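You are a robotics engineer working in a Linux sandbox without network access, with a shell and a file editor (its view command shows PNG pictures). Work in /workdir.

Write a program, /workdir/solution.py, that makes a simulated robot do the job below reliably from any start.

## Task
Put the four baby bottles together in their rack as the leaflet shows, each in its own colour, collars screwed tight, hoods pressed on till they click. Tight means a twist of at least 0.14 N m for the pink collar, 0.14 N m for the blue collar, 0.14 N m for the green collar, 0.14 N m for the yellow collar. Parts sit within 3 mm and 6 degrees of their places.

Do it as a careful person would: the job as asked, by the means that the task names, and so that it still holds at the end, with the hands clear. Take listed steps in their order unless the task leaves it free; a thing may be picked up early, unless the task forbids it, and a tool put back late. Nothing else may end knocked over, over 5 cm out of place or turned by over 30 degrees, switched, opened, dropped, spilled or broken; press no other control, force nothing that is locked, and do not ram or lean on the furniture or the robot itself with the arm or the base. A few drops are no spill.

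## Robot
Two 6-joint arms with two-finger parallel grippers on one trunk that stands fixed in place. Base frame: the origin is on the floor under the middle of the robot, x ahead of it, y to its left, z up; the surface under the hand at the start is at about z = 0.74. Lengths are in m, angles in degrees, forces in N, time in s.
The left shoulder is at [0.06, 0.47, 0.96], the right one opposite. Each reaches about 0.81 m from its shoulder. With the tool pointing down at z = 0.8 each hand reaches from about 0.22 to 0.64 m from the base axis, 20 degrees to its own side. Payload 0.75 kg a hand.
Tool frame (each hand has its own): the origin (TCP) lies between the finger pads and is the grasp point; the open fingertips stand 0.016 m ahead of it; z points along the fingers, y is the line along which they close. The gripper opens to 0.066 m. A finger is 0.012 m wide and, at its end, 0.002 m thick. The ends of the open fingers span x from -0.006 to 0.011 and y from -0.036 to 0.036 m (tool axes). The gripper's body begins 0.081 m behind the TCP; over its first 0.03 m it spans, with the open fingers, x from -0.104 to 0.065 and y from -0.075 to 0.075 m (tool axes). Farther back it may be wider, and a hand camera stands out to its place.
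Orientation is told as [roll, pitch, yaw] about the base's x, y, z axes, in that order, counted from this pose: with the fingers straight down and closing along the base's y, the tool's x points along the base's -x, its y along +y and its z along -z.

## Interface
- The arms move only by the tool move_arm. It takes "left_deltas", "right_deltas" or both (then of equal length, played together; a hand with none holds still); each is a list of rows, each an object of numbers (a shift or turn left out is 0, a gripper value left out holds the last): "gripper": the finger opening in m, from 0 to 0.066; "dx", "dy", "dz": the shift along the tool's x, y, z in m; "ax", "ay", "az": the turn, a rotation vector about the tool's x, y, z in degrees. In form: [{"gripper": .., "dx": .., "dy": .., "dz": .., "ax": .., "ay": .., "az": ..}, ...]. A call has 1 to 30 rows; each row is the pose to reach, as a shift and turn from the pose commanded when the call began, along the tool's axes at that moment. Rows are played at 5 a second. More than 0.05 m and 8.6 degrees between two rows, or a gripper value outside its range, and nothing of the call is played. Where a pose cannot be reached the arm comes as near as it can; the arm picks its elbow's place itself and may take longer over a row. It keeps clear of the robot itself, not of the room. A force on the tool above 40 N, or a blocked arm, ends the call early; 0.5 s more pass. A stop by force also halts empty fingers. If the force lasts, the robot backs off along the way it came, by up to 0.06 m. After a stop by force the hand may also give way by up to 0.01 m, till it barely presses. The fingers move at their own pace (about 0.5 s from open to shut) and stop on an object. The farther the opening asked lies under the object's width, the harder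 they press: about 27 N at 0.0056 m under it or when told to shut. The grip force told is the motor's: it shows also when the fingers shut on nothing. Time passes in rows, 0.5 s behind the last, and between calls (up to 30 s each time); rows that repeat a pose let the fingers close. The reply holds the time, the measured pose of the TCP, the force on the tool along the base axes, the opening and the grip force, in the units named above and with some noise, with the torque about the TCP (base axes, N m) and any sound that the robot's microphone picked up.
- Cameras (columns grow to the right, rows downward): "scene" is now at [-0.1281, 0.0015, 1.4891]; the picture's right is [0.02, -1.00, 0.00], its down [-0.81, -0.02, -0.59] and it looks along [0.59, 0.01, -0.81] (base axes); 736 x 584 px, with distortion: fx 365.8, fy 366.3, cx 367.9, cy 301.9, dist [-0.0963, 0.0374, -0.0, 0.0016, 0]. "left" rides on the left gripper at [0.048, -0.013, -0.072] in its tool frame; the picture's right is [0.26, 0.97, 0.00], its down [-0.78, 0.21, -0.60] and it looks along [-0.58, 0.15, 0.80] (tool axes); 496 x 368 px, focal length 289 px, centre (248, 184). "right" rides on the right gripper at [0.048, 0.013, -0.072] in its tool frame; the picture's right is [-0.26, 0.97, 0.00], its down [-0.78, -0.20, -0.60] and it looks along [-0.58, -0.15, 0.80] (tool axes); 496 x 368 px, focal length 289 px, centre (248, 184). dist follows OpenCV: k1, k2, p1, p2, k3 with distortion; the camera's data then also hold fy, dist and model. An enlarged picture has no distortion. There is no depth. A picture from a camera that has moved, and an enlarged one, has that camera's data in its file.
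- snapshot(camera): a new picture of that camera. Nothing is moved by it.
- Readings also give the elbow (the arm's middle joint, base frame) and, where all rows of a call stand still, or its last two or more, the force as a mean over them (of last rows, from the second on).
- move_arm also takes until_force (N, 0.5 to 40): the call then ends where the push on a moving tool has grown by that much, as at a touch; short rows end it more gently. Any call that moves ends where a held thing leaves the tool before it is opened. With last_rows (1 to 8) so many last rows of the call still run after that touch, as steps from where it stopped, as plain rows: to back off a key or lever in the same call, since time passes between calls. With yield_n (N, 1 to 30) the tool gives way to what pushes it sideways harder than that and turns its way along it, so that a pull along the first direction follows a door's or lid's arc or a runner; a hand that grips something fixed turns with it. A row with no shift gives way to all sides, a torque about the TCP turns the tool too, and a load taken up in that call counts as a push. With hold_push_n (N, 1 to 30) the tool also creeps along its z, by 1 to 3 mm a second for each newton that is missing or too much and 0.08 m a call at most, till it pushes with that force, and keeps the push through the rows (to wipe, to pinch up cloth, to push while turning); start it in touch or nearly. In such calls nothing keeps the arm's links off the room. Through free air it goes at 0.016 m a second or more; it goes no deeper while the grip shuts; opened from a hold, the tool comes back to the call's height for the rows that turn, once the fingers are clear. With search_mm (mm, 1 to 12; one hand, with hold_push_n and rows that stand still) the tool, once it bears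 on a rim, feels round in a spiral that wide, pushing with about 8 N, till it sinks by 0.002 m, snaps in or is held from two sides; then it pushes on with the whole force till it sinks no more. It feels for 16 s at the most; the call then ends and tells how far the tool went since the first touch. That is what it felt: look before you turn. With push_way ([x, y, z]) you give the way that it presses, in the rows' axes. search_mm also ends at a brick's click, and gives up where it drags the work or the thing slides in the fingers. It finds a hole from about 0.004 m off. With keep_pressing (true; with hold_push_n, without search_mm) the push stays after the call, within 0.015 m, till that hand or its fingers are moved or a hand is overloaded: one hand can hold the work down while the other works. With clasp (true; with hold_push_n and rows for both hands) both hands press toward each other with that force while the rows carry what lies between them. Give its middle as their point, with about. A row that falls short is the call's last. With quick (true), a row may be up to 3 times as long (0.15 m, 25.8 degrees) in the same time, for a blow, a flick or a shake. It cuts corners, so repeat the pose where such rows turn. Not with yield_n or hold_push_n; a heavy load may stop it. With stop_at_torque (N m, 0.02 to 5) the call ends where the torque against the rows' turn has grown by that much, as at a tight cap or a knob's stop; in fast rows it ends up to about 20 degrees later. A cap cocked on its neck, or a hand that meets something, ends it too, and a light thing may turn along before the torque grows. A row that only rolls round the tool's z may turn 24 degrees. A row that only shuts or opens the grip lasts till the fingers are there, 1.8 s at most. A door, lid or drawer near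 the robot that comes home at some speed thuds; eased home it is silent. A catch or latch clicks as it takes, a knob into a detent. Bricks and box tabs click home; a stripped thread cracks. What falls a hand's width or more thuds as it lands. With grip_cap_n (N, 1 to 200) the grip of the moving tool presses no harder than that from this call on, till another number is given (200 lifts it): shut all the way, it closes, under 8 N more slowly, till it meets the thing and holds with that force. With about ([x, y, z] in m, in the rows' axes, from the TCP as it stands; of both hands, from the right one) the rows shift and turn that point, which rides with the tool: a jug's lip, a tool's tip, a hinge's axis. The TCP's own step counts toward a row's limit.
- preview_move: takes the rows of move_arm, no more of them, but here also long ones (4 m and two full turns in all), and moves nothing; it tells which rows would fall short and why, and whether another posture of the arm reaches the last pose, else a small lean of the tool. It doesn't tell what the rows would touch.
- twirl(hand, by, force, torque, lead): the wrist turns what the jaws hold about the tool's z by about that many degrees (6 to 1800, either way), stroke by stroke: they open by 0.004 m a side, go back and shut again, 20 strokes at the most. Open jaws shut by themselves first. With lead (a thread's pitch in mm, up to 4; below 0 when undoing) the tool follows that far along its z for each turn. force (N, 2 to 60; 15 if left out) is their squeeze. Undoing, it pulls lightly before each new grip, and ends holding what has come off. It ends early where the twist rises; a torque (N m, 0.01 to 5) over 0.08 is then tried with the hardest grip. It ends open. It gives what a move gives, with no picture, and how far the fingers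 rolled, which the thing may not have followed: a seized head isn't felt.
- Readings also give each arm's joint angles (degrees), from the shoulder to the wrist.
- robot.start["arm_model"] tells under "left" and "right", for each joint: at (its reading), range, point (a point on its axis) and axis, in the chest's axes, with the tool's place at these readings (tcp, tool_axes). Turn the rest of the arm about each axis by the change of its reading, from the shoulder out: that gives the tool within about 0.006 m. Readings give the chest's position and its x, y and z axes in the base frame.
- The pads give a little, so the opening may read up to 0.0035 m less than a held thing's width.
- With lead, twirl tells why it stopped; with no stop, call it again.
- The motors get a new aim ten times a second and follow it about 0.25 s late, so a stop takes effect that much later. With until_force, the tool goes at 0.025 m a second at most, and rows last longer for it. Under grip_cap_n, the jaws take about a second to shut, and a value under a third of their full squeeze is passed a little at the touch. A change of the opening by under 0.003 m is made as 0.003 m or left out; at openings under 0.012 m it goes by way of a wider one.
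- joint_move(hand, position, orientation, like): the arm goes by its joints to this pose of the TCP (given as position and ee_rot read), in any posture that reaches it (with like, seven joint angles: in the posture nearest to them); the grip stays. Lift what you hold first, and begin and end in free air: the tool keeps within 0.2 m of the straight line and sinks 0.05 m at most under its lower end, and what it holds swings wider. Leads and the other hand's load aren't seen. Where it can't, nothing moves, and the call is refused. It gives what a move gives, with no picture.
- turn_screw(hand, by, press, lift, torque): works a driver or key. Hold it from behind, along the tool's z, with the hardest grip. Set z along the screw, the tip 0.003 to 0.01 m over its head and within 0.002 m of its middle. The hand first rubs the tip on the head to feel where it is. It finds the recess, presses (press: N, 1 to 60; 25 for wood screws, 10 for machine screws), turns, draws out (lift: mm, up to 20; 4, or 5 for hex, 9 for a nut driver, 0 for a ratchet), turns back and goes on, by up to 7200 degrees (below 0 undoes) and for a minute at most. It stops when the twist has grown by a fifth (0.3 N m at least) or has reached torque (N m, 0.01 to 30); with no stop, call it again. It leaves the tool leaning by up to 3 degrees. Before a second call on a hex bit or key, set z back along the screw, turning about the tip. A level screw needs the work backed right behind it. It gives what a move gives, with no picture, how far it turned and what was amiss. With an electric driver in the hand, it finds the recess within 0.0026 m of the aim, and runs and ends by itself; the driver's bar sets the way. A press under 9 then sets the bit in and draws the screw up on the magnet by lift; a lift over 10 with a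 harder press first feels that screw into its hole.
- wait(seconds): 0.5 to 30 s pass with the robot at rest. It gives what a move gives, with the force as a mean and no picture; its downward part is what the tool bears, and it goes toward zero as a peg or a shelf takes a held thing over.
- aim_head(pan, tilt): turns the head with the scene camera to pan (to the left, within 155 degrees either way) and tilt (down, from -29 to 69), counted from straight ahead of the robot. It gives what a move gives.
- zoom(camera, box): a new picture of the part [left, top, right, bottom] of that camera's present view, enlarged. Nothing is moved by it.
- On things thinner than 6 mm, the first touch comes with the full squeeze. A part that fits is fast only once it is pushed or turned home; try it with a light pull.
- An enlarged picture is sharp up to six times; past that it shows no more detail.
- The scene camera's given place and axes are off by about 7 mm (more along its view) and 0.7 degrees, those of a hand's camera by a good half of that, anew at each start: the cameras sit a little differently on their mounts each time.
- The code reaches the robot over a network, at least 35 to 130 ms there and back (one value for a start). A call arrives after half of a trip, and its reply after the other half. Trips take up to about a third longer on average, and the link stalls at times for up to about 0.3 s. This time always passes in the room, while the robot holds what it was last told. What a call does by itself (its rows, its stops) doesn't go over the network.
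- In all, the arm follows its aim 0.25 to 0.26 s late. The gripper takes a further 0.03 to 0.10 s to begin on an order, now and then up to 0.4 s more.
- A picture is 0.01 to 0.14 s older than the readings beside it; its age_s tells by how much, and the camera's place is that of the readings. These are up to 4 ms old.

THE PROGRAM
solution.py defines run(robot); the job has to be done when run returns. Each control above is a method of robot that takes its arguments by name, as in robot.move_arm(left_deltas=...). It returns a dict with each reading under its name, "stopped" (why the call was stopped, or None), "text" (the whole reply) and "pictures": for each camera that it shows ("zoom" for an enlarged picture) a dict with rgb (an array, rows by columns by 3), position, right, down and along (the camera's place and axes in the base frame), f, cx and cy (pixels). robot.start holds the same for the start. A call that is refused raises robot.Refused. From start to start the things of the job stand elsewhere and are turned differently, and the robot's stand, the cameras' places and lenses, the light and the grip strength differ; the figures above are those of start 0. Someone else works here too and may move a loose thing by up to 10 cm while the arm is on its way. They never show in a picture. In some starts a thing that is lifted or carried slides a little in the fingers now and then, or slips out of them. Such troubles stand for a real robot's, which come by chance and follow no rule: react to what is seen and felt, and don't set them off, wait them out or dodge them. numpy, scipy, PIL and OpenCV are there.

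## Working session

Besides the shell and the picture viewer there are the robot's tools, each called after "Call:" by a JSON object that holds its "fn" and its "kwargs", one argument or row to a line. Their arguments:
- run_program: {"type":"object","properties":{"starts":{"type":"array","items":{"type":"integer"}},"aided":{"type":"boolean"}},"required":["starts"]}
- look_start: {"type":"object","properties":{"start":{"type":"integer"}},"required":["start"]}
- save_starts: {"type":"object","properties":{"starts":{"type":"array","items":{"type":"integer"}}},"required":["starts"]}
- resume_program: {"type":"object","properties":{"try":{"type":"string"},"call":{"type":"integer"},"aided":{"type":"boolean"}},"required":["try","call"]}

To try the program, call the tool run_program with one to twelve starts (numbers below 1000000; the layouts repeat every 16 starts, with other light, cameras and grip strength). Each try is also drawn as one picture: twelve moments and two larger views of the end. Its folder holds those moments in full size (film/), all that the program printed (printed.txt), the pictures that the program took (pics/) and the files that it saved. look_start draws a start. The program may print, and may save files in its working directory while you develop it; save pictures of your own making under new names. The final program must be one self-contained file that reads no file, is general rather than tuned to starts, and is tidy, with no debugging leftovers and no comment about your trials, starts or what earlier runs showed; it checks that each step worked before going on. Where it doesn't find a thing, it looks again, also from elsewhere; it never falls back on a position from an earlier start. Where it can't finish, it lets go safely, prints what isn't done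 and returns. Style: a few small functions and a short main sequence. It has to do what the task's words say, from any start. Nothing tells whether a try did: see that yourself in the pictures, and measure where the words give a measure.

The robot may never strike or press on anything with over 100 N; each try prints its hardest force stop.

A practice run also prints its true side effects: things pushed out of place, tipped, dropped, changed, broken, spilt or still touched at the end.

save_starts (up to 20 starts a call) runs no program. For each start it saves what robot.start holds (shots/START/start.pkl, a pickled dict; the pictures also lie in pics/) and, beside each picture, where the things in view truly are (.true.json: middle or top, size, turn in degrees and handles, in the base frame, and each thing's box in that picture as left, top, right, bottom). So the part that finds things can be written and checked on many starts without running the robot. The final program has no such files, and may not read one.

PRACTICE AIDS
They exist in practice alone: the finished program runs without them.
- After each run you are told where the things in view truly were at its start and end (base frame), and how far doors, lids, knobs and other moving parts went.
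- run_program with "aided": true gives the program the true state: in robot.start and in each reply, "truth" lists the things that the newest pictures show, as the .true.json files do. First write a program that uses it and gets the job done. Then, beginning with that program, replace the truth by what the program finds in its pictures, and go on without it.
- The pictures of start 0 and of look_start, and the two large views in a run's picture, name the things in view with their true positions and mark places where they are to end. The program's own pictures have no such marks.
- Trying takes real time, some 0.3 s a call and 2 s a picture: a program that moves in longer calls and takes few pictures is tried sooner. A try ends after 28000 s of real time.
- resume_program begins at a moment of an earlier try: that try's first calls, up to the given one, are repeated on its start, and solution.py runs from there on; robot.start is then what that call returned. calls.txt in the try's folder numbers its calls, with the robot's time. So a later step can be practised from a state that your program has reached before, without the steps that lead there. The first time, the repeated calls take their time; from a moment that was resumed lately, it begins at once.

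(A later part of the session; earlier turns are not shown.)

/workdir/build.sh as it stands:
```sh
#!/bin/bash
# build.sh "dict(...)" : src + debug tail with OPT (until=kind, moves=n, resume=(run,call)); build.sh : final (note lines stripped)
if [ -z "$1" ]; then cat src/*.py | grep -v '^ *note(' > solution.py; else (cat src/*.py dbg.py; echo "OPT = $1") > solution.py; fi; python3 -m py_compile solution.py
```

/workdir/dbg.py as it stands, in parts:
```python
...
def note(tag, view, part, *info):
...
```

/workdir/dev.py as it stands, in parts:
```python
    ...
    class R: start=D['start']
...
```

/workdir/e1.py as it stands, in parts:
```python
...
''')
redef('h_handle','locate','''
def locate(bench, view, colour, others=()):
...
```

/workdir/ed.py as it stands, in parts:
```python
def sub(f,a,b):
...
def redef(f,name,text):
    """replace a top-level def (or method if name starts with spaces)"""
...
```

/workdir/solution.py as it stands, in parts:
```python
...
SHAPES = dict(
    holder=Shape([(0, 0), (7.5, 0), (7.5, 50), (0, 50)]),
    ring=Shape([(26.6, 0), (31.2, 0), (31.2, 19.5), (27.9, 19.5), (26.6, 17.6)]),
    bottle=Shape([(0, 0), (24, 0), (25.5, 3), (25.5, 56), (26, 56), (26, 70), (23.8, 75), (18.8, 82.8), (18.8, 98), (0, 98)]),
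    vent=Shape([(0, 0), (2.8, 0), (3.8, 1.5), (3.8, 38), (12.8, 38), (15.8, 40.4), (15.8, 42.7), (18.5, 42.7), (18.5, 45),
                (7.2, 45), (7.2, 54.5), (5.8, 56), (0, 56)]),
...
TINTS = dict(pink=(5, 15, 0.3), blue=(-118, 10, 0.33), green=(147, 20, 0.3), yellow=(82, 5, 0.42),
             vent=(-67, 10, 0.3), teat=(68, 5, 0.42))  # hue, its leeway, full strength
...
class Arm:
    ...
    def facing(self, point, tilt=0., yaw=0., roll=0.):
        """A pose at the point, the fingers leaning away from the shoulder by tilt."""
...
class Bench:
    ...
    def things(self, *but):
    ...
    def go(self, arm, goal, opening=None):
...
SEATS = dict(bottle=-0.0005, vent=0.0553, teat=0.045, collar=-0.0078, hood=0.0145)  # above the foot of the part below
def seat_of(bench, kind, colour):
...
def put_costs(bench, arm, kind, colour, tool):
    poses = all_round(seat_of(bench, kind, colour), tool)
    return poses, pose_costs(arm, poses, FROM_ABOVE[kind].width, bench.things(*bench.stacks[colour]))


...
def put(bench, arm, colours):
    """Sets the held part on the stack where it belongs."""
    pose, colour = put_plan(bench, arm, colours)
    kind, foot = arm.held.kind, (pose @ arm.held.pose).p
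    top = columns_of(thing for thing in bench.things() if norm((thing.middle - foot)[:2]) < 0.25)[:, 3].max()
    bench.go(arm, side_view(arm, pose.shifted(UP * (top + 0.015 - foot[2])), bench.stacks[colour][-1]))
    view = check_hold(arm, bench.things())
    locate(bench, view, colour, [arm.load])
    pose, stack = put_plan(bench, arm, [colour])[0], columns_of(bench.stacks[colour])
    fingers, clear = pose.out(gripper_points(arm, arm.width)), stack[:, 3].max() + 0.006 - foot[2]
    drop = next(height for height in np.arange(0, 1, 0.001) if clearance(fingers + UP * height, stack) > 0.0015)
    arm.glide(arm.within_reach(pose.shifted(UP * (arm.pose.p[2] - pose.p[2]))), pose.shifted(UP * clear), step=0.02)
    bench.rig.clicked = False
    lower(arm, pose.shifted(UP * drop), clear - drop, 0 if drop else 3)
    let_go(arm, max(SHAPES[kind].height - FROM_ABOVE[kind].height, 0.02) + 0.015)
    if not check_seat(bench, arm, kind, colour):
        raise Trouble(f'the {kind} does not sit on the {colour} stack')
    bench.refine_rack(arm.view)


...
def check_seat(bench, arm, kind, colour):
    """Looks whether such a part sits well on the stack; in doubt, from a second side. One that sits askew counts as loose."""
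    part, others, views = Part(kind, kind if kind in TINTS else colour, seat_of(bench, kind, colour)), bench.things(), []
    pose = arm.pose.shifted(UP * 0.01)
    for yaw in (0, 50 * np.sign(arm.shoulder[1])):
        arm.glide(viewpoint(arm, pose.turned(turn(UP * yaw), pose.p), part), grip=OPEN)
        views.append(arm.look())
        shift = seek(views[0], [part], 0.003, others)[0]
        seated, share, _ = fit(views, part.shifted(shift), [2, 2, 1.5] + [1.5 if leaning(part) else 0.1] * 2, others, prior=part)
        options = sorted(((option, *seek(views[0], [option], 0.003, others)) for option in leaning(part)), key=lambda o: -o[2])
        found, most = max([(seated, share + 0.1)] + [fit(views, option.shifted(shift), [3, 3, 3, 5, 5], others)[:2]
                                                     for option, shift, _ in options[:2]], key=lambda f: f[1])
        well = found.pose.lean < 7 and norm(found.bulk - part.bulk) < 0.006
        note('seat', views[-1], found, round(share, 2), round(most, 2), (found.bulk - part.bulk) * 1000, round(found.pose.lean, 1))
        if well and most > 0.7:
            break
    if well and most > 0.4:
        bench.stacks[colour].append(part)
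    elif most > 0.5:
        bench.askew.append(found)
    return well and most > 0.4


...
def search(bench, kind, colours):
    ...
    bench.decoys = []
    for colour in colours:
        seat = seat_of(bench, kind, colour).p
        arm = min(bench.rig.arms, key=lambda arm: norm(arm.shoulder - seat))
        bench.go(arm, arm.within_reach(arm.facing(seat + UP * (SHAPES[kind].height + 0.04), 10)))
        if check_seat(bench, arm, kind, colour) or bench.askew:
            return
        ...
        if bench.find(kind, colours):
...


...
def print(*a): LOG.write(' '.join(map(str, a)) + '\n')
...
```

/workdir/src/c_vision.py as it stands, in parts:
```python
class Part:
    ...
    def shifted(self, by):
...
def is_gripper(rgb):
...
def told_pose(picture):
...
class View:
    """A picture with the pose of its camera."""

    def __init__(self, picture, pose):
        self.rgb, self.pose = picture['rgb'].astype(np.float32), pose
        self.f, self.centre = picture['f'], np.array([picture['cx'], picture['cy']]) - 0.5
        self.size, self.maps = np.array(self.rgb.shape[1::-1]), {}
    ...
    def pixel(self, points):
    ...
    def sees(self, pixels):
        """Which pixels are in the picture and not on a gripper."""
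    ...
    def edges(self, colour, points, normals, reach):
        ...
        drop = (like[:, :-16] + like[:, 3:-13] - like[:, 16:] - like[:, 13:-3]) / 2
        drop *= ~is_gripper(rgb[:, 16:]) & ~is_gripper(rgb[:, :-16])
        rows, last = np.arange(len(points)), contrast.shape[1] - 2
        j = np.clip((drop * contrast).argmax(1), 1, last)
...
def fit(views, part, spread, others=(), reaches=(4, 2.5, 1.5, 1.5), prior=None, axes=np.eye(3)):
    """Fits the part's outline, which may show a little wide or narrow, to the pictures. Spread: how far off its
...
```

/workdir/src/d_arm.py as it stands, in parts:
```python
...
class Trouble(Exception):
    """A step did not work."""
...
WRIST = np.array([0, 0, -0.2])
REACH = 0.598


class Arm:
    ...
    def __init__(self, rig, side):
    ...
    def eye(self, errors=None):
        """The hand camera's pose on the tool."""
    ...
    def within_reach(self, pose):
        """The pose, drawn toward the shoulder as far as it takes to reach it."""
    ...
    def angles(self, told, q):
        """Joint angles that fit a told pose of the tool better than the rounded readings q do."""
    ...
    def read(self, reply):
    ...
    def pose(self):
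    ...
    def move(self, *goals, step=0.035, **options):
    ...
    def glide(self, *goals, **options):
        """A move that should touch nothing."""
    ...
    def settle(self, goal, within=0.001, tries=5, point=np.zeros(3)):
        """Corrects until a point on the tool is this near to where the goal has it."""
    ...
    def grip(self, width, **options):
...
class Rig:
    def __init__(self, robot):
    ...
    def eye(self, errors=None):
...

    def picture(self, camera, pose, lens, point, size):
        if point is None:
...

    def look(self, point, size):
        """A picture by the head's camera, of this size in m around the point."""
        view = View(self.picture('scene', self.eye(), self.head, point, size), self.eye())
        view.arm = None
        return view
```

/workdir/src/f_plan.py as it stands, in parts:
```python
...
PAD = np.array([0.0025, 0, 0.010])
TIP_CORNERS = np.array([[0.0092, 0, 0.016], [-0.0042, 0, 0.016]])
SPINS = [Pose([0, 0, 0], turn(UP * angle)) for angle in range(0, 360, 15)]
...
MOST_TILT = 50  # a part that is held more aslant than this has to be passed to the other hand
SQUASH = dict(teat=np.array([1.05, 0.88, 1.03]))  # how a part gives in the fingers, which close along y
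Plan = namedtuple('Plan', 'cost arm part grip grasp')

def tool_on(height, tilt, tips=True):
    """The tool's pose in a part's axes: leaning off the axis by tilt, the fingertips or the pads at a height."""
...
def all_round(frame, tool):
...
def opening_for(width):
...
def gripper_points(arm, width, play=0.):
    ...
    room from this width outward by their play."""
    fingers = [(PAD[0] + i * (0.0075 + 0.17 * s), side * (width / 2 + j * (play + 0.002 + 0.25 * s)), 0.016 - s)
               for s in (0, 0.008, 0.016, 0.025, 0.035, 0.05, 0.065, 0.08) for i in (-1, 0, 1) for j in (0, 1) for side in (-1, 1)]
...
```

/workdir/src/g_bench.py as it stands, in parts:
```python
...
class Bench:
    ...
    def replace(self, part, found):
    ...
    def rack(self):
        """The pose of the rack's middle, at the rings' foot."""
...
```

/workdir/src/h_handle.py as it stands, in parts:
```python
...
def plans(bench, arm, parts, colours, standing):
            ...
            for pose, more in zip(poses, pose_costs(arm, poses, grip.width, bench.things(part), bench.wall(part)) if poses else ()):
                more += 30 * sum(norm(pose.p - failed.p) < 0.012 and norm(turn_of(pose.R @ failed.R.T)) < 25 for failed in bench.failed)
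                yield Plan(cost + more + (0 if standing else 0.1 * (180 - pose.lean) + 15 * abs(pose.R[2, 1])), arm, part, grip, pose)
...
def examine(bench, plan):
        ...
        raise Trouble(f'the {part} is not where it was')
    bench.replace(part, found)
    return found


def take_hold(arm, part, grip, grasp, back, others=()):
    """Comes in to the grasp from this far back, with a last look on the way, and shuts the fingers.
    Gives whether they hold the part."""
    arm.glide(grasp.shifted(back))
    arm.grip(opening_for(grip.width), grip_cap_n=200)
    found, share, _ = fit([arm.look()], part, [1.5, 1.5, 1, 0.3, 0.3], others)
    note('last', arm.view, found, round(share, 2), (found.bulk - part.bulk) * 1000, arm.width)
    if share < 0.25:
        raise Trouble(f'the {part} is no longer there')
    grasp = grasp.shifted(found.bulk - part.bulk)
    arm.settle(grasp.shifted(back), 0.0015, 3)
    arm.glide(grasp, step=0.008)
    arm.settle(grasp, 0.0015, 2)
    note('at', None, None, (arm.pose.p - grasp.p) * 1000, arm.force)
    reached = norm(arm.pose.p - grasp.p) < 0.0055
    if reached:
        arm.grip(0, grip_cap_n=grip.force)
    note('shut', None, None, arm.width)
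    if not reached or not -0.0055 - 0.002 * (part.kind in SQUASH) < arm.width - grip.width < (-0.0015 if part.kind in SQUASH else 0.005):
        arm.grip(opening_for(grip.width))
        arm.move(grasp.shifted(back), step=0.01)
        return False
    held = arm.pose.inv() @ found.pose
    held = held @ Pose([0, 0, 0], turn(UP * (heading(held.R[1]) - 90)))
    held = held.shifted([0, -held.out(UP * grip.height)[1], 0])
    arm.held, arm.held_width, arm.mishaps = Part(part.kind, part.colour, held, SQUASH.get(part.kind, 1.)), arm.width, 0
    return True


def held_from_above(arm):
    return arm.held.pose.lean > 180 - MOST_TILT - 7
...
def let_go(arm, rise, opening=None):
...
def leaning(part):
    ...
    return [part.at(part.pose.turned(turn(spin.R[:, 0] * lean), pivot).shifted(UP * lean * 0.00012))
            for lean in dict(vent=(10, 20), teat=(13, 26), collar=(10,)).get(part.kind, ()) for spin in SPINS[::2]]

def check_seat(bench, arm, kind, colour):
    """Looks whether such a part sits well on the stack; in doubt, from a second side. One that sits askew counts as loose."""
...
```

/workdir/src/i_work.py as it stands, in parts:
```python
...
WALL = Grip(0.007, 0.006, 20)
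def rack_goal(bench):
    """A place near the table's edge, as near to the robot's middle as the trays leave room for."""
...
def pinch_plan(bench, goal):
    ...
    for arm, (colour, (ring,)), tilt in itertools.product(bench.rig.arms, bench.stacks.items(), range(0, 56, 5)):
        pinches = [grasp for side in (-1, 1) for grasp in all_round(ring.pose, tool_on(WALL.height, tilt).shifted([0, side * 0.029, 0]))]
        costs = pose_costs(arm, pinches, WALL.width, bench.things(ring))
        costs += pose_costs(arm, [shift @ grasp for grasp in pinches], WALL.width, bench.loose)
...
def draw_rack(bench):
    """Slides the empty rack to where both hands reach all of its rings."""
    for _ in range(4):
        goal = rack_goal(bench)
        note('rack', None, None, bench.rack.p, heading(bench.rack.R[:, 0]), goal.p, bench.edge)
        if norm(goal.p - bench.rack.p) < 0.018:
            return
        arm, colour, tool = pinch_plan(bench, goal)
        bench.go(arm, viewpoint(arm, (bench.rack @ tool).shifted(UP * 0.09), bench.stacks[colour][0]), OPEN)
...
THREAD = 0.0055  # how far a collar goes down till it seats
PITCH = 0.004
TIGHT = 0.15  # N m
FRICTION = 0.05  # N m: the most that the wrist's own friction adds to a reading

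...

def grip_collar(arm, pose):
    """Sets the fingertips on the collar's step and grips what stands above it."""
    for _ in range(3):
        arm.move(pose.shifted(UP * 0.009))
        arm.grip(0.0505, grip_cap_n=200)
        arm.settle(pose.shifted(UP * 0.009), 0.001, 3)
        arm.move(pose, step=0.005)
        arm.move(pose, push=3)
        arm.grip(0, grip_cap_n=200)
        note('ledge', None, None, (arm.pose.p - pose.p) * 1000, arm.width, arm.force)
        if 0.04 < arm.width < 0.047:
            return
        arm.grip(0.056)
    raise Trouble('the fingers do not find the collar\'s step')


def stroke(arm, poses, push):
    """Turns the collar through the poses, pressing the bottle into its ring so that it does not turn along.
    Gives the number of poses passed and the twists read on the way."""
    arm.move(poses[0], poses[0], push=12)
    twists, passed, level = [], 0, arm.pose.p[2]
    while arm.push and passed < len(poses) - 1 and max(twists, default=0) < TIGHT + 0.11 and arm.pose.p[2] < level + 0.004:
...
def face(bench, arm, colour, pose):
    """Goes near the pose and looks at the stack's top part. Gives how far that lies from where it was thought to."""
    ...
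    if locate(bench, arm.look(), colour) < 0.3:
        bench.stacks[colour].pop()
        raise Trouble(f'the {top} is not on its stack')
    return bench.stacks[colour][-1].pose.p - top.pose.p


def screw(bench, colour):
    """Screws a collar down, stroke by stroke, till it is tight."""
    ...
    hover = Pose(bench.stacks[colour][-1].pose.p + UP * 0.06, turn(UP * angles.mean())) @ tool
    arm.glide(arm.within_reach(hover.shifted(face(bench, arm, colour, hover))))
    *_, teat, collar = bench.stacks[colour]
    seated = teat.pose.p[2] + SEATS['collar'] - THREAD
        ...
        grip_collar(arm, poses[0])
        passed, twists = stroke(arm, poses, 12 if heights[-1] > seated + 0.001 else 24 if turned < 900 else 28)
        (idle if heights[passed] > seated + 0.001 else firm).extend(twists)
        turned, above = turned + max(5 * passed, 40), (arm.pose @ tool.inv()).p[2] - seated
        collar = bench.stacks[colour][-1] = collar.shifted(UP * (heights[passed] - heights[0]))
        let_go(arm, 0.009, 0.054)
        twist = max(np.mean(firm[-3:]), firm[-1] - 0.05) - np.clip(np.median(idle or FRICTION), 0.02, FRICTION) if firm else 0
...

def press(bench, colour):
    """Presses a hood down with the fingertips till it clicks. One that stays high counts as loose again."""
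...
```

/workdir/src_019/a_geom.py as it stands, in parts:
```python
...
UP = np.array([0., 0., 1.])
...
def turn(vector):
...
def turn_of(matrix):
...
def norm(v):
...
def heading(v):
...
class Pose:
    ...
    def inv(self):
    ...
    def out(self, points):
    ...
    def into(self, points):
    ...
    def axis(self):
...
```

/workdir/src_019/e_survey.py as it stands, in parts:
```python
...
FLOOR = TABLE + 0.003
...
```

View /workdir/v/a.png

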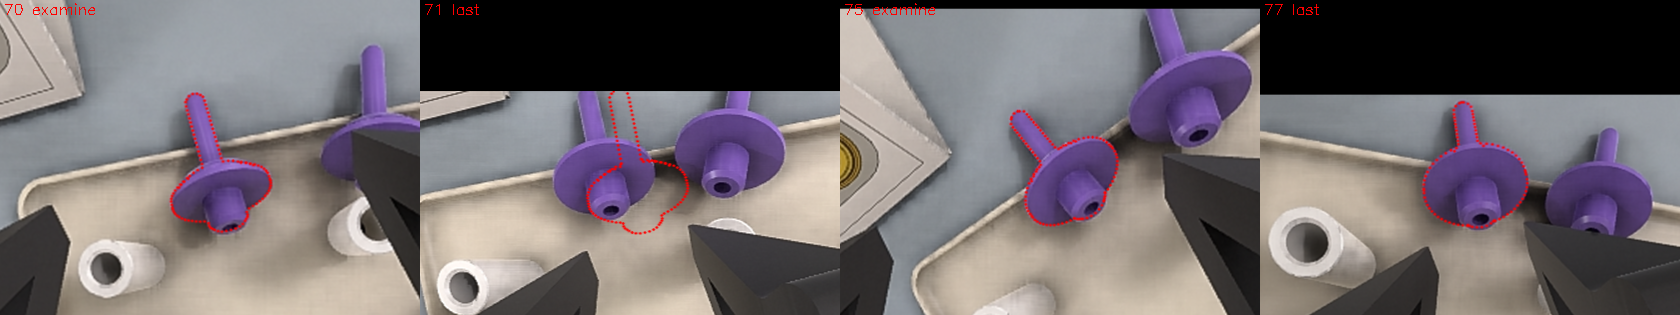

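```bash
cd /workdir && cp -r src src_020 && cat > e2.py <<'EOF'
from ed import *
# finger mask
sub('c_vision','''    def __init__(self, picture, pose):
        self.rgb, self.pose = picture['rgb'].astype(np.float32), pose
''','''    def __init__(self, picture, pose, arm=None):
        self.rgb, self.pose, self.arm = picture['rgb'].astype(np.float32), pose, arm
''')
sub('c_vision','''        drop *= ~is_gripper(rgb[:, 16:]) & ~is_gripper(rgb[:, :-16])
''','''        clear = self.sees(lines)
        drop *= clear[:, 16:] & clear[:, :-16]
''')
redef('d_arm','    look','''
    def look(self):
        """A picture by the hand camera, with the fingers masked."""
        picture = self.rig.robot.snapshot(camera=self.side)['pictures'][self.side]
        self.q = self.angles(told_pose(picture) @ self.mount.inv(), self.q)
        self.view = view = View(picture, self.pose @ self.eye(), self)
        view.q = self.q
        for side in (-1, 1):
            corners = view.pixel(self.pose.out((FINGER + [0, self.width / 2, 0]) * [1, side, 1]))
            corners[[0, -1]] += 8 * (corners[[0, -1]] - corners[[1, -2]])
            cv2.fillPoly(view.clear, [corners.astype(np.int32)], 0)
        return view
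''')
sub('d_arm','''REACH = 0.598
''','''REACH = 0.598
FINGER = np.array([[19, 15, -24], [9.2, 2, 16], [9.2, 0, 16], [-4.2, 0, 16], [-13.5, 3, -24]]) / 1000  # its outline at the tip
''')
s=open('src/d_arm.py').read(); s=s[:s.index('    def picture(self')]+'''    def look(self, point, size):
        """An enlarged picture by the head's camera, of this size in m around the point."""
        lens, q = self.head, self.eye().into(point)
        flat, whole = q[:2] / q[2], np.array(lens['rgb'].shape[1::-1])
        flat *= 1 + np.polyval([*lens.get('dist', [0, 0])[1::-1], 0], flat @ flat)
        half = whole / 2 * np.clip(size / q[2] * lens['f'] / whole[1], 1 / 6, 1)
        centre = np.clip(flat * lens['f'] + [lens['cx'], lens['cy']], half, whole - half)
        box = [int(round(v)) for v in (*(centre - half), *(centre + half))]
        return View(self.robot.zoom(camera='scene', box=box)['pictures']['zoom'], self.eye())
'''; open('src/d_arm.py','w').write(s)
sub('f_plan','''TIP_CORNERS = np.array([[0.0092, 0, 0.016], [-0.0042, 0, 0.016]])''','''TIP_CORNERS = FINGER[2:4]''')
sub('f_plan','i * (0.0075 + 0.17 * s), side * (width / 2 + j * (play + 0.002 + 0.25 * s))','i * (0.007 + 0.24 * s), side * (width / 2 + j * (play + 0.002 + 0.33 * s))')
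sub('f_plan','''SQUASH = dict(teat=np.array([1.05, 0.88, 1.03]))  # how a part gives in the fingers, which close along y
''','')
# grasping
sub('h_handle','''more += 30 * sum(norm(pose.p - failed.p) < 0.012 and norm(turn_of(pose.R @ failed.R.T)) < 25 for failed in bench.failed)''',
'''more += 15 * sum((abs(pose.R[:, 1] @ failed.R[:, 1]) > 0.85) * (1 + (norm(turn_of(pose.R @ failed.R.T)) < 25))
                                 for failed in bench.failed if norm(pose.p - failed.p) < 0.02)''')
sub('h_handle','''    bench.replace(part, found)
    return found
''','''    r, z = found.shape.skin.T
    sunk = FLOOR - (found.pose.out(np.outer(z, UP))[:, 2] - r * norm(found.pose.axis[:2])).min()
    if sunk > 0 and found.pose.lean > 35:  # one picture tells little of how far away a thing is
        found = found.shifted((view.pose.p - found.bulk) * sunk / (view.pose.p - found.bulk)[2])
    bench.replace(part, found)
    return found
''')
redef('h_handle','take_hold','''
def take_hold(arm, part, grip, grasp, back, others=()):
    """Comes in to the grasp from this far back, with a last look on the way, and shuts the fingers.
    Gives whether they hold the part."""
    arm.grip(opening_for(grip.width), grip_cap_n=200)
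    arm.glide(grasp.shifted(back))
    found, share, _ = fit([arm.look()], part, [1.5, 1.5, 1, 0.3, 0.3], others)
    note('last', arm.view, found, round(share, 2), (found.bulk - part.bulk) * 1000, arm.width)
    if share < 0.25:
        raise Trouble(f'the {part} is no longer there')
    grasp, soft = grasp.shifted(found.bulk - part.bulk), part.kind == 'teat'
    arm.settle(grasp.shifted(back), 0.0015, 3)
    arm.glide(grasp, step=0.008)
    if norm(arm.pose.p - grasp.p) < 0.0065:
        arm.settle(grasp, 0.0015, 2)
    note('at', None, None, (arm.pose.p - grasp.p) * 1000, arm.force)
    if norm(arm.pose.p - grasp.p) < 0.0055:
        arm.grip(0, grip_cap_n=grip.force)
    note('shut', None, None, arm.width)
    if not (-0.008 if soft else -0.0055) < arm.width - grip.width < (0.001 if soft else 0.005):
        arm.grip(opening_for(grip.width))
        arm.move(grasp.shifted(back), step=0.01)
        return False
    held = arm.pose.inv() @ found.pose
    held = held @ Pose([0, 0, 0], turn(UP * (heading(held.R[1]) - 90)))
    held = held.shifted([0, -held.out(UP * grip.height)[1], 0])
    squash = 1 + soft * np.clip(0.95 - arm.width / grip.width, 0.04, 0.15) * np.array([0.4, -1, 0.25])
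    arm.held, arm.held_width, arm.mishaps = Part(part.kind, part.colour, held, squash), arm.width, 0
    return True
''')
sub('h_handle',"dict(vent=(10, 20), teat=(13, 26), collar=(10,))","dict(vent=(10, 20), teat=(13, 26), collar=(10,), hood=(12,))")
# rack
sub('i_work','''        pinches = [grasp for side in (-1, 1) for grasp in all_round(ring.pose, tool_on(WALL.height, tilt).shifted([0, side * 0.029, 0]))]
''','''        pinches = [Pose(ring.pose.p, bench.rack.R) @ spin @ tool_on(WALL.height, tilt).shifted([0, side * 0.029, 0])
                   for side in (-1, 1) for spin in SPINS[1::2]]  # at these angles the wall lies flat between the pads
''')
sub('i_work','''        if norm(goal.p - bench.rack.p) < 0.018:
            return
''','''        if norm(goal.p - bench.rack.p) + 0.001 * abs(heading(bench.rack.R[:, 0])) < leeway:
            return
''')
sub('i_work','''    for _ in range(4):
        goal = rack_goal(bench)''','''    for leeway in (0.012, 0.014, 0.018, 0.025):
        goal = rack_goal(bench)''')
# screwing
redef('i_work','grip_collar','''
def grip_collar(arm, pose):
    """Closes the fingertips round the collar's upper part, slides them down onto its step, and grips hard."""
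    height = 0.003
    arm.move(pose.shifted(UP * 0.009))
    for _ in range(4):
        arm.settle(pose.shifted(UP * height), 0.001, 4)
        arm.grip(0, grip_cap_n=5)
        note('ledge', None, None, (arm.pose.p - pose.p) * 1000, arm.width, arm.force)
        if 0.04 < arm.width < 0.0488:
            arm.move(pose, pose, push=12)
            note('slid', None, None, (arm.pose.p - pose.p) * 1000, arm.width, arm.force)
            return arm.grip(0, grip_cap_n=200)
        height += 0.002 if arm.width > 0.04 else -0.002
        arm.grip(ROUND_COLLAR)
    raise Trouble('the fingers do not find the collar\\'s step')
''')
sub('i_work','''PITCH = 0.004
''','''PITCH = 0.004
ROUND_COLLAR = 0.059  # an opening that clears a collar
''')
sub('i_work','''    arm.move(poses[0], poses[0], push=12)
    twists''','''    twists''')
sub('i_work','''    arm.glide(arm.within_reach(hover.shifted(face(bench, arm, colour, hover))))
''','''    arm.glide(arm.within_reach(hover.shifted(face(bench, arm, colour, hover))), grip=ROUND_COLLAR)
''')
sub('i_work','''        passed, twists = stroke(arm, poses, 12 if heights[-1] > seated + 0.001 else 24 if turned < 900 else 28)
        (idle if heights[passed] > seated + 0.001 else firm).extend(twists)
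''','''        running = heights[-1] > seated
        passed, twists = stroke(arm, poses, 12 if running else 27 if turned < 700 else 31)
        (idle if running else firm).extend(twists)
''')
sub('i_work','let_go(arm, 0.009, 0.054)','let_go(arm, 0.009, ROUND_COLLAR)')
sub('i_work','''        bench.stacks[colour].pop()
        raise Trouble(f'the {top} is not on its stack')
''','''        bench.stacks[colour].pop()
        check_seat(bench, arm, top.kind, colour)
        raise Trouble(f'the {top} does not sit where it sat')
''')
EOF
python3 e2.py && grep -n "SQUASH\|\.arm = \|view.arm" src/* | cut -c1-140; python3 t31.py vent | cut -c1-60 | tr '\n' ';'; sed -n '/^def check_seat/,/^$/p' src/h_handle.py | head -3
```

```text
src/c_vision.py:86:        self.rgb, self.pose, self.arm = picture['rgb'].astype(np.float32), pose, arm
src/g_bench.py:91:        wobble = [0.25 if view.arm else 0.02] * 3  # of the camera
src/g_bench.py:94:            if norm(step[:4]) > (7 if view.arm else 0):
src/g_bench.py:155:            arm = view.arm
src/g_bench.py:193:        if sum(len(found) > 0 for view, found in seen if view.arm is arm) < 5:
src/h_handle.py:223:def side_view(arm, pose, target):
src/h_handle.py:251:    bench.go(arm, side_view(arm, pose.shifted(UP * (top + 0.015 - foot[2])), bench.stacks[colour][-1]))
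0.0076 70    meeting vent 3.3 70 40 110 [ 41.09  30.98  64.7;0.0076 -70    meeting vent 3.2 70 30 99 [ 40.76  30.53  66.2;0.0076 80    meeting vent 1.5 80 30 109 [ 38.98  28.62  74.0;0.0076 -80    meeting vent 1.6 80 20 97 [ 35.64  39.07  57.4;0.0076 90    meeting vent 0.6 90 20 107 [ 37.24  28.13  81.1;0.0076 -90    meeting vent 2.3 90 10 99 [34.02 38.11 65.31 6;0.0076 100    meeting vent 0.3 100 10 105 [ 40.54  30.59  68;0.0076 -100    meeting vent 2.7 100 10 105 [ 40.24  30.29  7;0.0076 110    meeting vent 1.3 110 10 115 [ 38.63  29.18  77;0.0076 -110    meeting vent 3.6 110 10 115 [38.39 29.14 78.0;0.0076 120    meeting vent 2.2 120 20 101 [ 41.92  32.78  63;0.0076 -120    meeting vent 4.7 120 20 101 [ 41.6   32.34  6;0.0076 130    meeting vent 3.0 130 20 111 [ 39.86  30.46  73;0.0076 -130    meeting vent 5.4 130 20 111 [ 39.59  30.31  7;0.037 70    meeting vent 20.9 70 40 110 [ 42.02  32.46  57.7;0.037 -70    meeting vent 17.4 70 30 100 [ 41.7   31.86  59.;0.037 80    meeting vent 18.9 80 40 120 [ 39.97  29.2   68.5;0.037 -80    meeting vent 17.1 80 30 109 [ 36.59  40.44  50.;0.037 90    meeting vent 17.0 90 30 119 [ 38.28  28.04  76.6;0.037 -90    meeting vent 12.2 90 10 90 [ 44.01  37.13  50.1;0.037 100    meeting vent 5.7 100 10 100 [ 46.96  25.55  75.;0.037 -100    meeting vent 5.0 100 10 100 [ 41.95  32.71  62;0.037 110    meeting vent 2.4 110 10 110 [ 44.93  24.26  82.;0.037 -110    meeting vent 4.9 110 10 110 [40.18 30.78 71.98;0.037 120    meeting vent 3.9 120 10 119 [  43.15   24.92   ;0.037 -120    meeting vent 6.3 120 10 119 [38.84 30.79 78.6 ;0.037 130    meeting vent 5.5 130 10 129 [  41.74   27.32   ;0.037 -130    meeting vent 7.9 130 10 129 [38.   32.46 83.  ;1.1547605991363525;def check_seat(bench, arm, kind, colour):
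    """Looks whether such a part sits well on the stack; in doubt, from a second side. One that sits askew counts as loose."""
    part, others, views = Part(kind, kind if kind in TINTS else colour, seat_of(bench, kind, colour)), bench.things(), []
```

```bash
cd /workdir && cat > e3.py <<'EOF'
from ed import *
redef('h_handle','seat_of','''
def seated(bench, kind, colour):
    """A part of this kind as it would sit on the stack."""
    return Part(kind, kind if kind in TINTS else colour, Pose(bench.stacks[colour][-1].pose.p + UP * SEATS[kind]))
''')
sub('h_handle','all_round(seat_of(bench, kind, colour), tool)','all_round(seated(bench, kind, colour).pose, tool)')
sub('h_handle','if not check_seat(bench, arm, kind, colour):','if not check_seat(bench, arm, colour, seated(bench, kind, colour)):')
sub('h_handle','''def check_seat(bench, arm, kind, colour):
    """Looks whether such a part sits well on the stack; in doubt, from a second side. One that sits askew counts as loose."""
    part, others, views = Part(kind, kind if kind in TINTS else colour, seat_of(bench, kind, colour)), bench.things(), []
    pose = arm.pose.shifted(UP * 0.01)
''','''def check_seat(bench, arm, colour, part):
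    """Looks whether the part sits so on the stack; in doubt, from a second side. One that sits askew counts as loose."""
    others, views, pose = bench.things(), [], arm.pose.shifted(UP * 0.01)
''')
sub('h_handle','seated, share, _ = fit(views','upright, share, _ = fit(views')
sub('h_handle','[(seated, share + 0.1)]','[(upright, share + 0.1)]')
sub('i_work','''        bench.stacks[colour].pop()
        check_seat(bench, arm, top.kind, colour)
''','''        check_seat(bench, arm, colour, bench.stacks[colour].pop())
''')
s=open('src/i_work.py').read()
a=s.index('def screw('); b=s.index('def press(')
s=s[:a]+s[a:b].replace('seated','lowest')+s[b:]; open('src/i_work.py','w').write(s)
sub('z_main','''        seat = seat_of(bench, kind, colour).p
        arm = min(bench.rig.arms, key=lambda arm: norm(arm.shoulder - seat))
        bench.go(arm, arm.within_reach(arm.facing(seat + UP * (SHAPES[kind].height + 0.04), 10)))
        if check_seat(bench, arm, kind, colour) or bench.askew:''','''        part = seated(bench, kind, colour)
        arm = min(bench.rig.arms, key=lambda arm: norm(arm.shoulder - part.middle))
        bench.go(arm, arm.within_reach(arm.facing(part.pose.p + UP * (part.shape.height + 0.04), 10)))
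        if check_seat(bench, arm, colour, part) or bench.askew:''')
EOF
python3 e3.py && grep -n "seat_of" src/*; ./build.sh "dict()"; sed -n '/^def grip_collar/,/^def press/p' src/i_work.py; cat > lint.py <<'EOF'
import ast,builtins,sys,symtable
src=open('/workdir/solution.py').read(); T=symtable.symtable(src,'s','exec'); G={s.get_name() for s in T.get_symbols() if s.is_assigned() or s.is_imported() or s.is_namespace()}; used=set()
def walk(t):
    for s in t.get_symbols():
        if s.is_global() and s.is_referenced():
            used.add(s.get_name())
            if s.get_name() not in G and not hasattr(builtins,s.get_name()): print('undefined',s.get_name(),'in',t.get_name())
        if t.get_type()=='function' and s.is_local() and not s.is_referenced() and s.get_name() not in('_','self') and not any(s.get_name() in [x.get_name() for x in c.get_symbols()] for c in t.get_children()): print('unused local',s.get_name(),'in',t.get_name())
    for c in t.get_children(): walk(c)
walk(T); print('unused globals',G-used-{'run'})
EOF
python3 lint.py
```

```text
def grip_collar(arm, pose):
    """Closes the fingertips round the collar's upper part, slides them down onto its step, and grips hard."""
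    height = 0.003
    arm.move(pose.shifted(UP * 0.009))
    for _ in range(4):
        arm.settle(pose.shifted(UP * height), 0.001, 4)
        arm.grip(0, grip_cap_n=5)
        note('ledge', None, None, (arm.pose.p - pose.p) * 1000, arm.width, arm.force)
        if 0.04 < arm.width < 0.0488:
            arm.move(pose, pose, push=12)
            note('slid', None, None, (arm.pose.p - pose.p) * 1000, arm.width, arm.force)
            return arm.grip(0, grip_cap_n=200)
        height += 0.002 if arm.width > 0.04 else -0.002
        arm.grip(ROUND_COLLAR)
    raise Trouble('the fingers do not find the collar\'s step')


def stroke(arm, poses, push):
    """Turns the collar through the poses, pressing the bottle into its ring so that it does not turn along.
    Gives the number of poses passed and the twists read on the way."""
    twists, passed, level = [], 0, arm.pose.p[2]
    while arm.push and passed < len(poses) - 1 and max(twists, default=0) < TIGHT + 0.11 and arm.pose.p[2] < level + 0.004:
        run = poses[passed + 1:passed + 9]
        stopped = arm.move(*run, push=push, stop_at_torque=0.3)['stopped']
        note('turn', None, None, passed, push, (arm.pose.p - run[-1].p) * 1000, round(arm.twist, 2), arm.force, arm.width, arm.push)
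        twists += [-arm.twist] if arm.push else [0.3] if stopped and 'torque' in stopped else []
        passed += len(run)
    return passed, twists


def face(bench, arm, colour, pose):
    """Goes near the pose and looks at the stack's top part. Gives how far that lies from where it was thought to."""
    top = bench.stacks[colour][-1]
    bench.go(arm, viewpoint(arm, pose, top), OPEN)
    if locate(bench, arm.look(), colour) < 0.3:
        check_seat(bench, arm, colour, bench.stacks[colour].pop())
        raise Trouble(f'the {top} does not sit where it sat')
    return bench.stacks[colour][-1].pose.p - top.pose.p


def screw(bench, colour):
    """Screws a collar down, stroke by stroke, till it is tight."""
    arm, tool, angles = stroke_plan(bench, colour)
    hover = Pose(bench.stacks[colour][-1].pose.p + UP * 0.06, turn(UP * angles.mean())) @ tool
    arm.glide(arm.within_reach(hover.shifted(face(bench, arm, colour, hover))), grip=ROUND_COLLAR)
    *_, teat, collar = bench.stacks[colour]
    lowest = teat.pose.p[2] + SEATS['collar'] - THREAD
    note('strokes', None, collar, arm.side, round(180 - tool.lean), len(angles) * 5 - 5)
    turned, passed, idle, firm = 0, len(angles) // 2, [], []
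    while turned < 1400:
        heights = np.maximum(collar.pose.p[2] - np.arange(len(angles)) * PITCH / 72, lowest)
        poses = [Pose([*collar.pose.p[:2], z], turn(UP * angle)) @ tool for z, angle in zip(heights, angles)]
        arm.move(*[pose.shifted(UP * 0.011) for pose in poses[passed::-4]])
        grip_collar(arm, poses[0])
        running = heights[-1] > lowest
        passed, twists = stroke(arm, poses, 12 if running else 27 if turned < 700 else 31)
        (idle if running else firm).extend(twists)
        turned, above = turned + max(5 * passed, 40), (arm.pose @ tool.inv()).p[2] - lowest
        collar = bench.stacks[colour][-1] = collar.shifted(UP * (heights[passed] - heights[0]))
        let_go(arm, 0.009, ROUND_COLLAR)
        twist = max(np.mean(firm[-3:]), firm[-1] - 0.05) - np.clip(np.median(idle or FRICTION), 0.02, FRICTION) if firm else 0
        note('stroke', None, None, turned, round(above * 1000, 1), round(twist, 2))
        if twist > TIGHT and above < 0.0035:
            bench.done.add(str(collar))
            return
    raise Trouble(f'the {collar} does not get tight')


def press(bench, colour):
unused local line in contour
unused local .0 in genexpr
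unused local .0 in genexpr
unused local .0 in genexpr
unused local view in seek
unused local others in seek
unused local .0 in genexpr
unused local .0 in genexpr
unused local pose in misses
unused local .0 in genexpr
unused local ys in table_edge
unused local x in table_edge
unused local .0 in genexpr
unused local frame in all_round
unused local tool in all_round
unused local width in gripper_points
unused local play in gripper_points
unused local .0 in genexpr
unused local r in carried_points
unused local z in carried_points
unused local top in travel
unused local points in travel
unused local .0 in genexpr
unused local kind in find
unused local colours in find
unused local .0 in genexpr
unused local but in things
unused local .0 in genexpr
unused local foot in place_rack
unused local .0 in genexpr
unused local shift in follow_rack
unused local shift_more in follow_rack
unused local .0 in genexpr
unused local .0 in genexpr
unused local eye in misses
unused local .0 in genexpr
unused local .0 in genexpr
unused local .0 in genexpr
unused local .0 in genexpr
unused local .0 in genexpr
unused local .0 in genexpr
unused local .0 in genexpr
unused local giver_points in meeting
unused local a in meeting
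unused local b in meeting
unused local .0 in genexpr
unused local score in hand_over
unused local .0 in genexpr
unused local .0 in genexpr
unused local .0 in genexpr
unused local .0 in genexpr
unused local .0 in genexpr
unused local middle in set_down
unused local pivot in leaning
unused local .0 in genexpr
unused local tilt in pinch_plan
unused local .0 in genexpr
unused local .0 in genexpr
unused local .0 in genexpr
unused local .0 in genexpr
unused local .0 in genexpr
unused globals {'os', '_Bench'}
```

```bash
cd /workdir && ls && wc -l src/* solution.py && cat build.sh && python3 lint.py | head -20
```

```text
__pycache__
base.py
build.sh
calib.pkl
camfit.pkl
camfit2.pkl
dbg.py
dev.py
e.py
e1.py
e2.py
e3.py
ed.py
errs.pkl
exp.py
exp_common.py
kin.py
layouts.pkl
lint.py
mont.py
o1.txt
o2.txt
pics
plot.py
runs
shots
show.py
show_truth.py
solution.py
src
src_019
src_020
start0
t1.py
t10.py
t11.py
t12.py
t13.py
t14.py
t15.py
t16.py
t17.py
t18.py
t19.py
t2.py
t20.py
t21.py
t22.py
t23.py
t24.py
t25.py
t26.py
t27.py
t28.py
t29.py
t3.py
t30.py
t31.py
t32.py
t33.py
t34.py
t35.py
t4.py
t5.py
t6.py
t7.py
t8.py
t9.py
v
vis0.py
vis1.py
   139 src/a_geom.py
    13 src/b_shapes.py
   220 src/c_vision.py
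   239 src/d_arm.py
    99 src/e_survey.py
   108 src/f_plan.py
   207 src/g_bench.py
   341 src/h_handle.py
   183 src/i_work.py
    96 src/z_main.py
  1726 solution.py
  3371 total
#!/bin/bash
# build.sh "dict(...)" : src + debug tail with OPT (until=kind, moves=n, resume=(run,call)); build.sh : final (note lines stripped)
if [ -z "$1" ]; then cat src/*.py | grep -v '^ *note(' > solution.py; else (cat src/*.py dbg.py; echo "OPT = $1") > solution.py; fi; python3 -m py_compile solution.py
unused local line in contour
unused local .0 in genexpr
unused local .0 in genexpr
unused local .0 in genexpr
unused local view in seek
unused local others in seek
unused local .0 in genexpr
unused local .0 in genexpr
unused local pose in misses
unused local .0 in genexpr
unused local ys in table_edge
unused local x in table_edge
unused local .0 in genexpr
unused local frame in all_round
unused local tool in all_round
unused local width in gripper_points
unused local play in gripper_points
unused local .0 in genexpr
unused local r in carried_points
unused local z in carried_points
```

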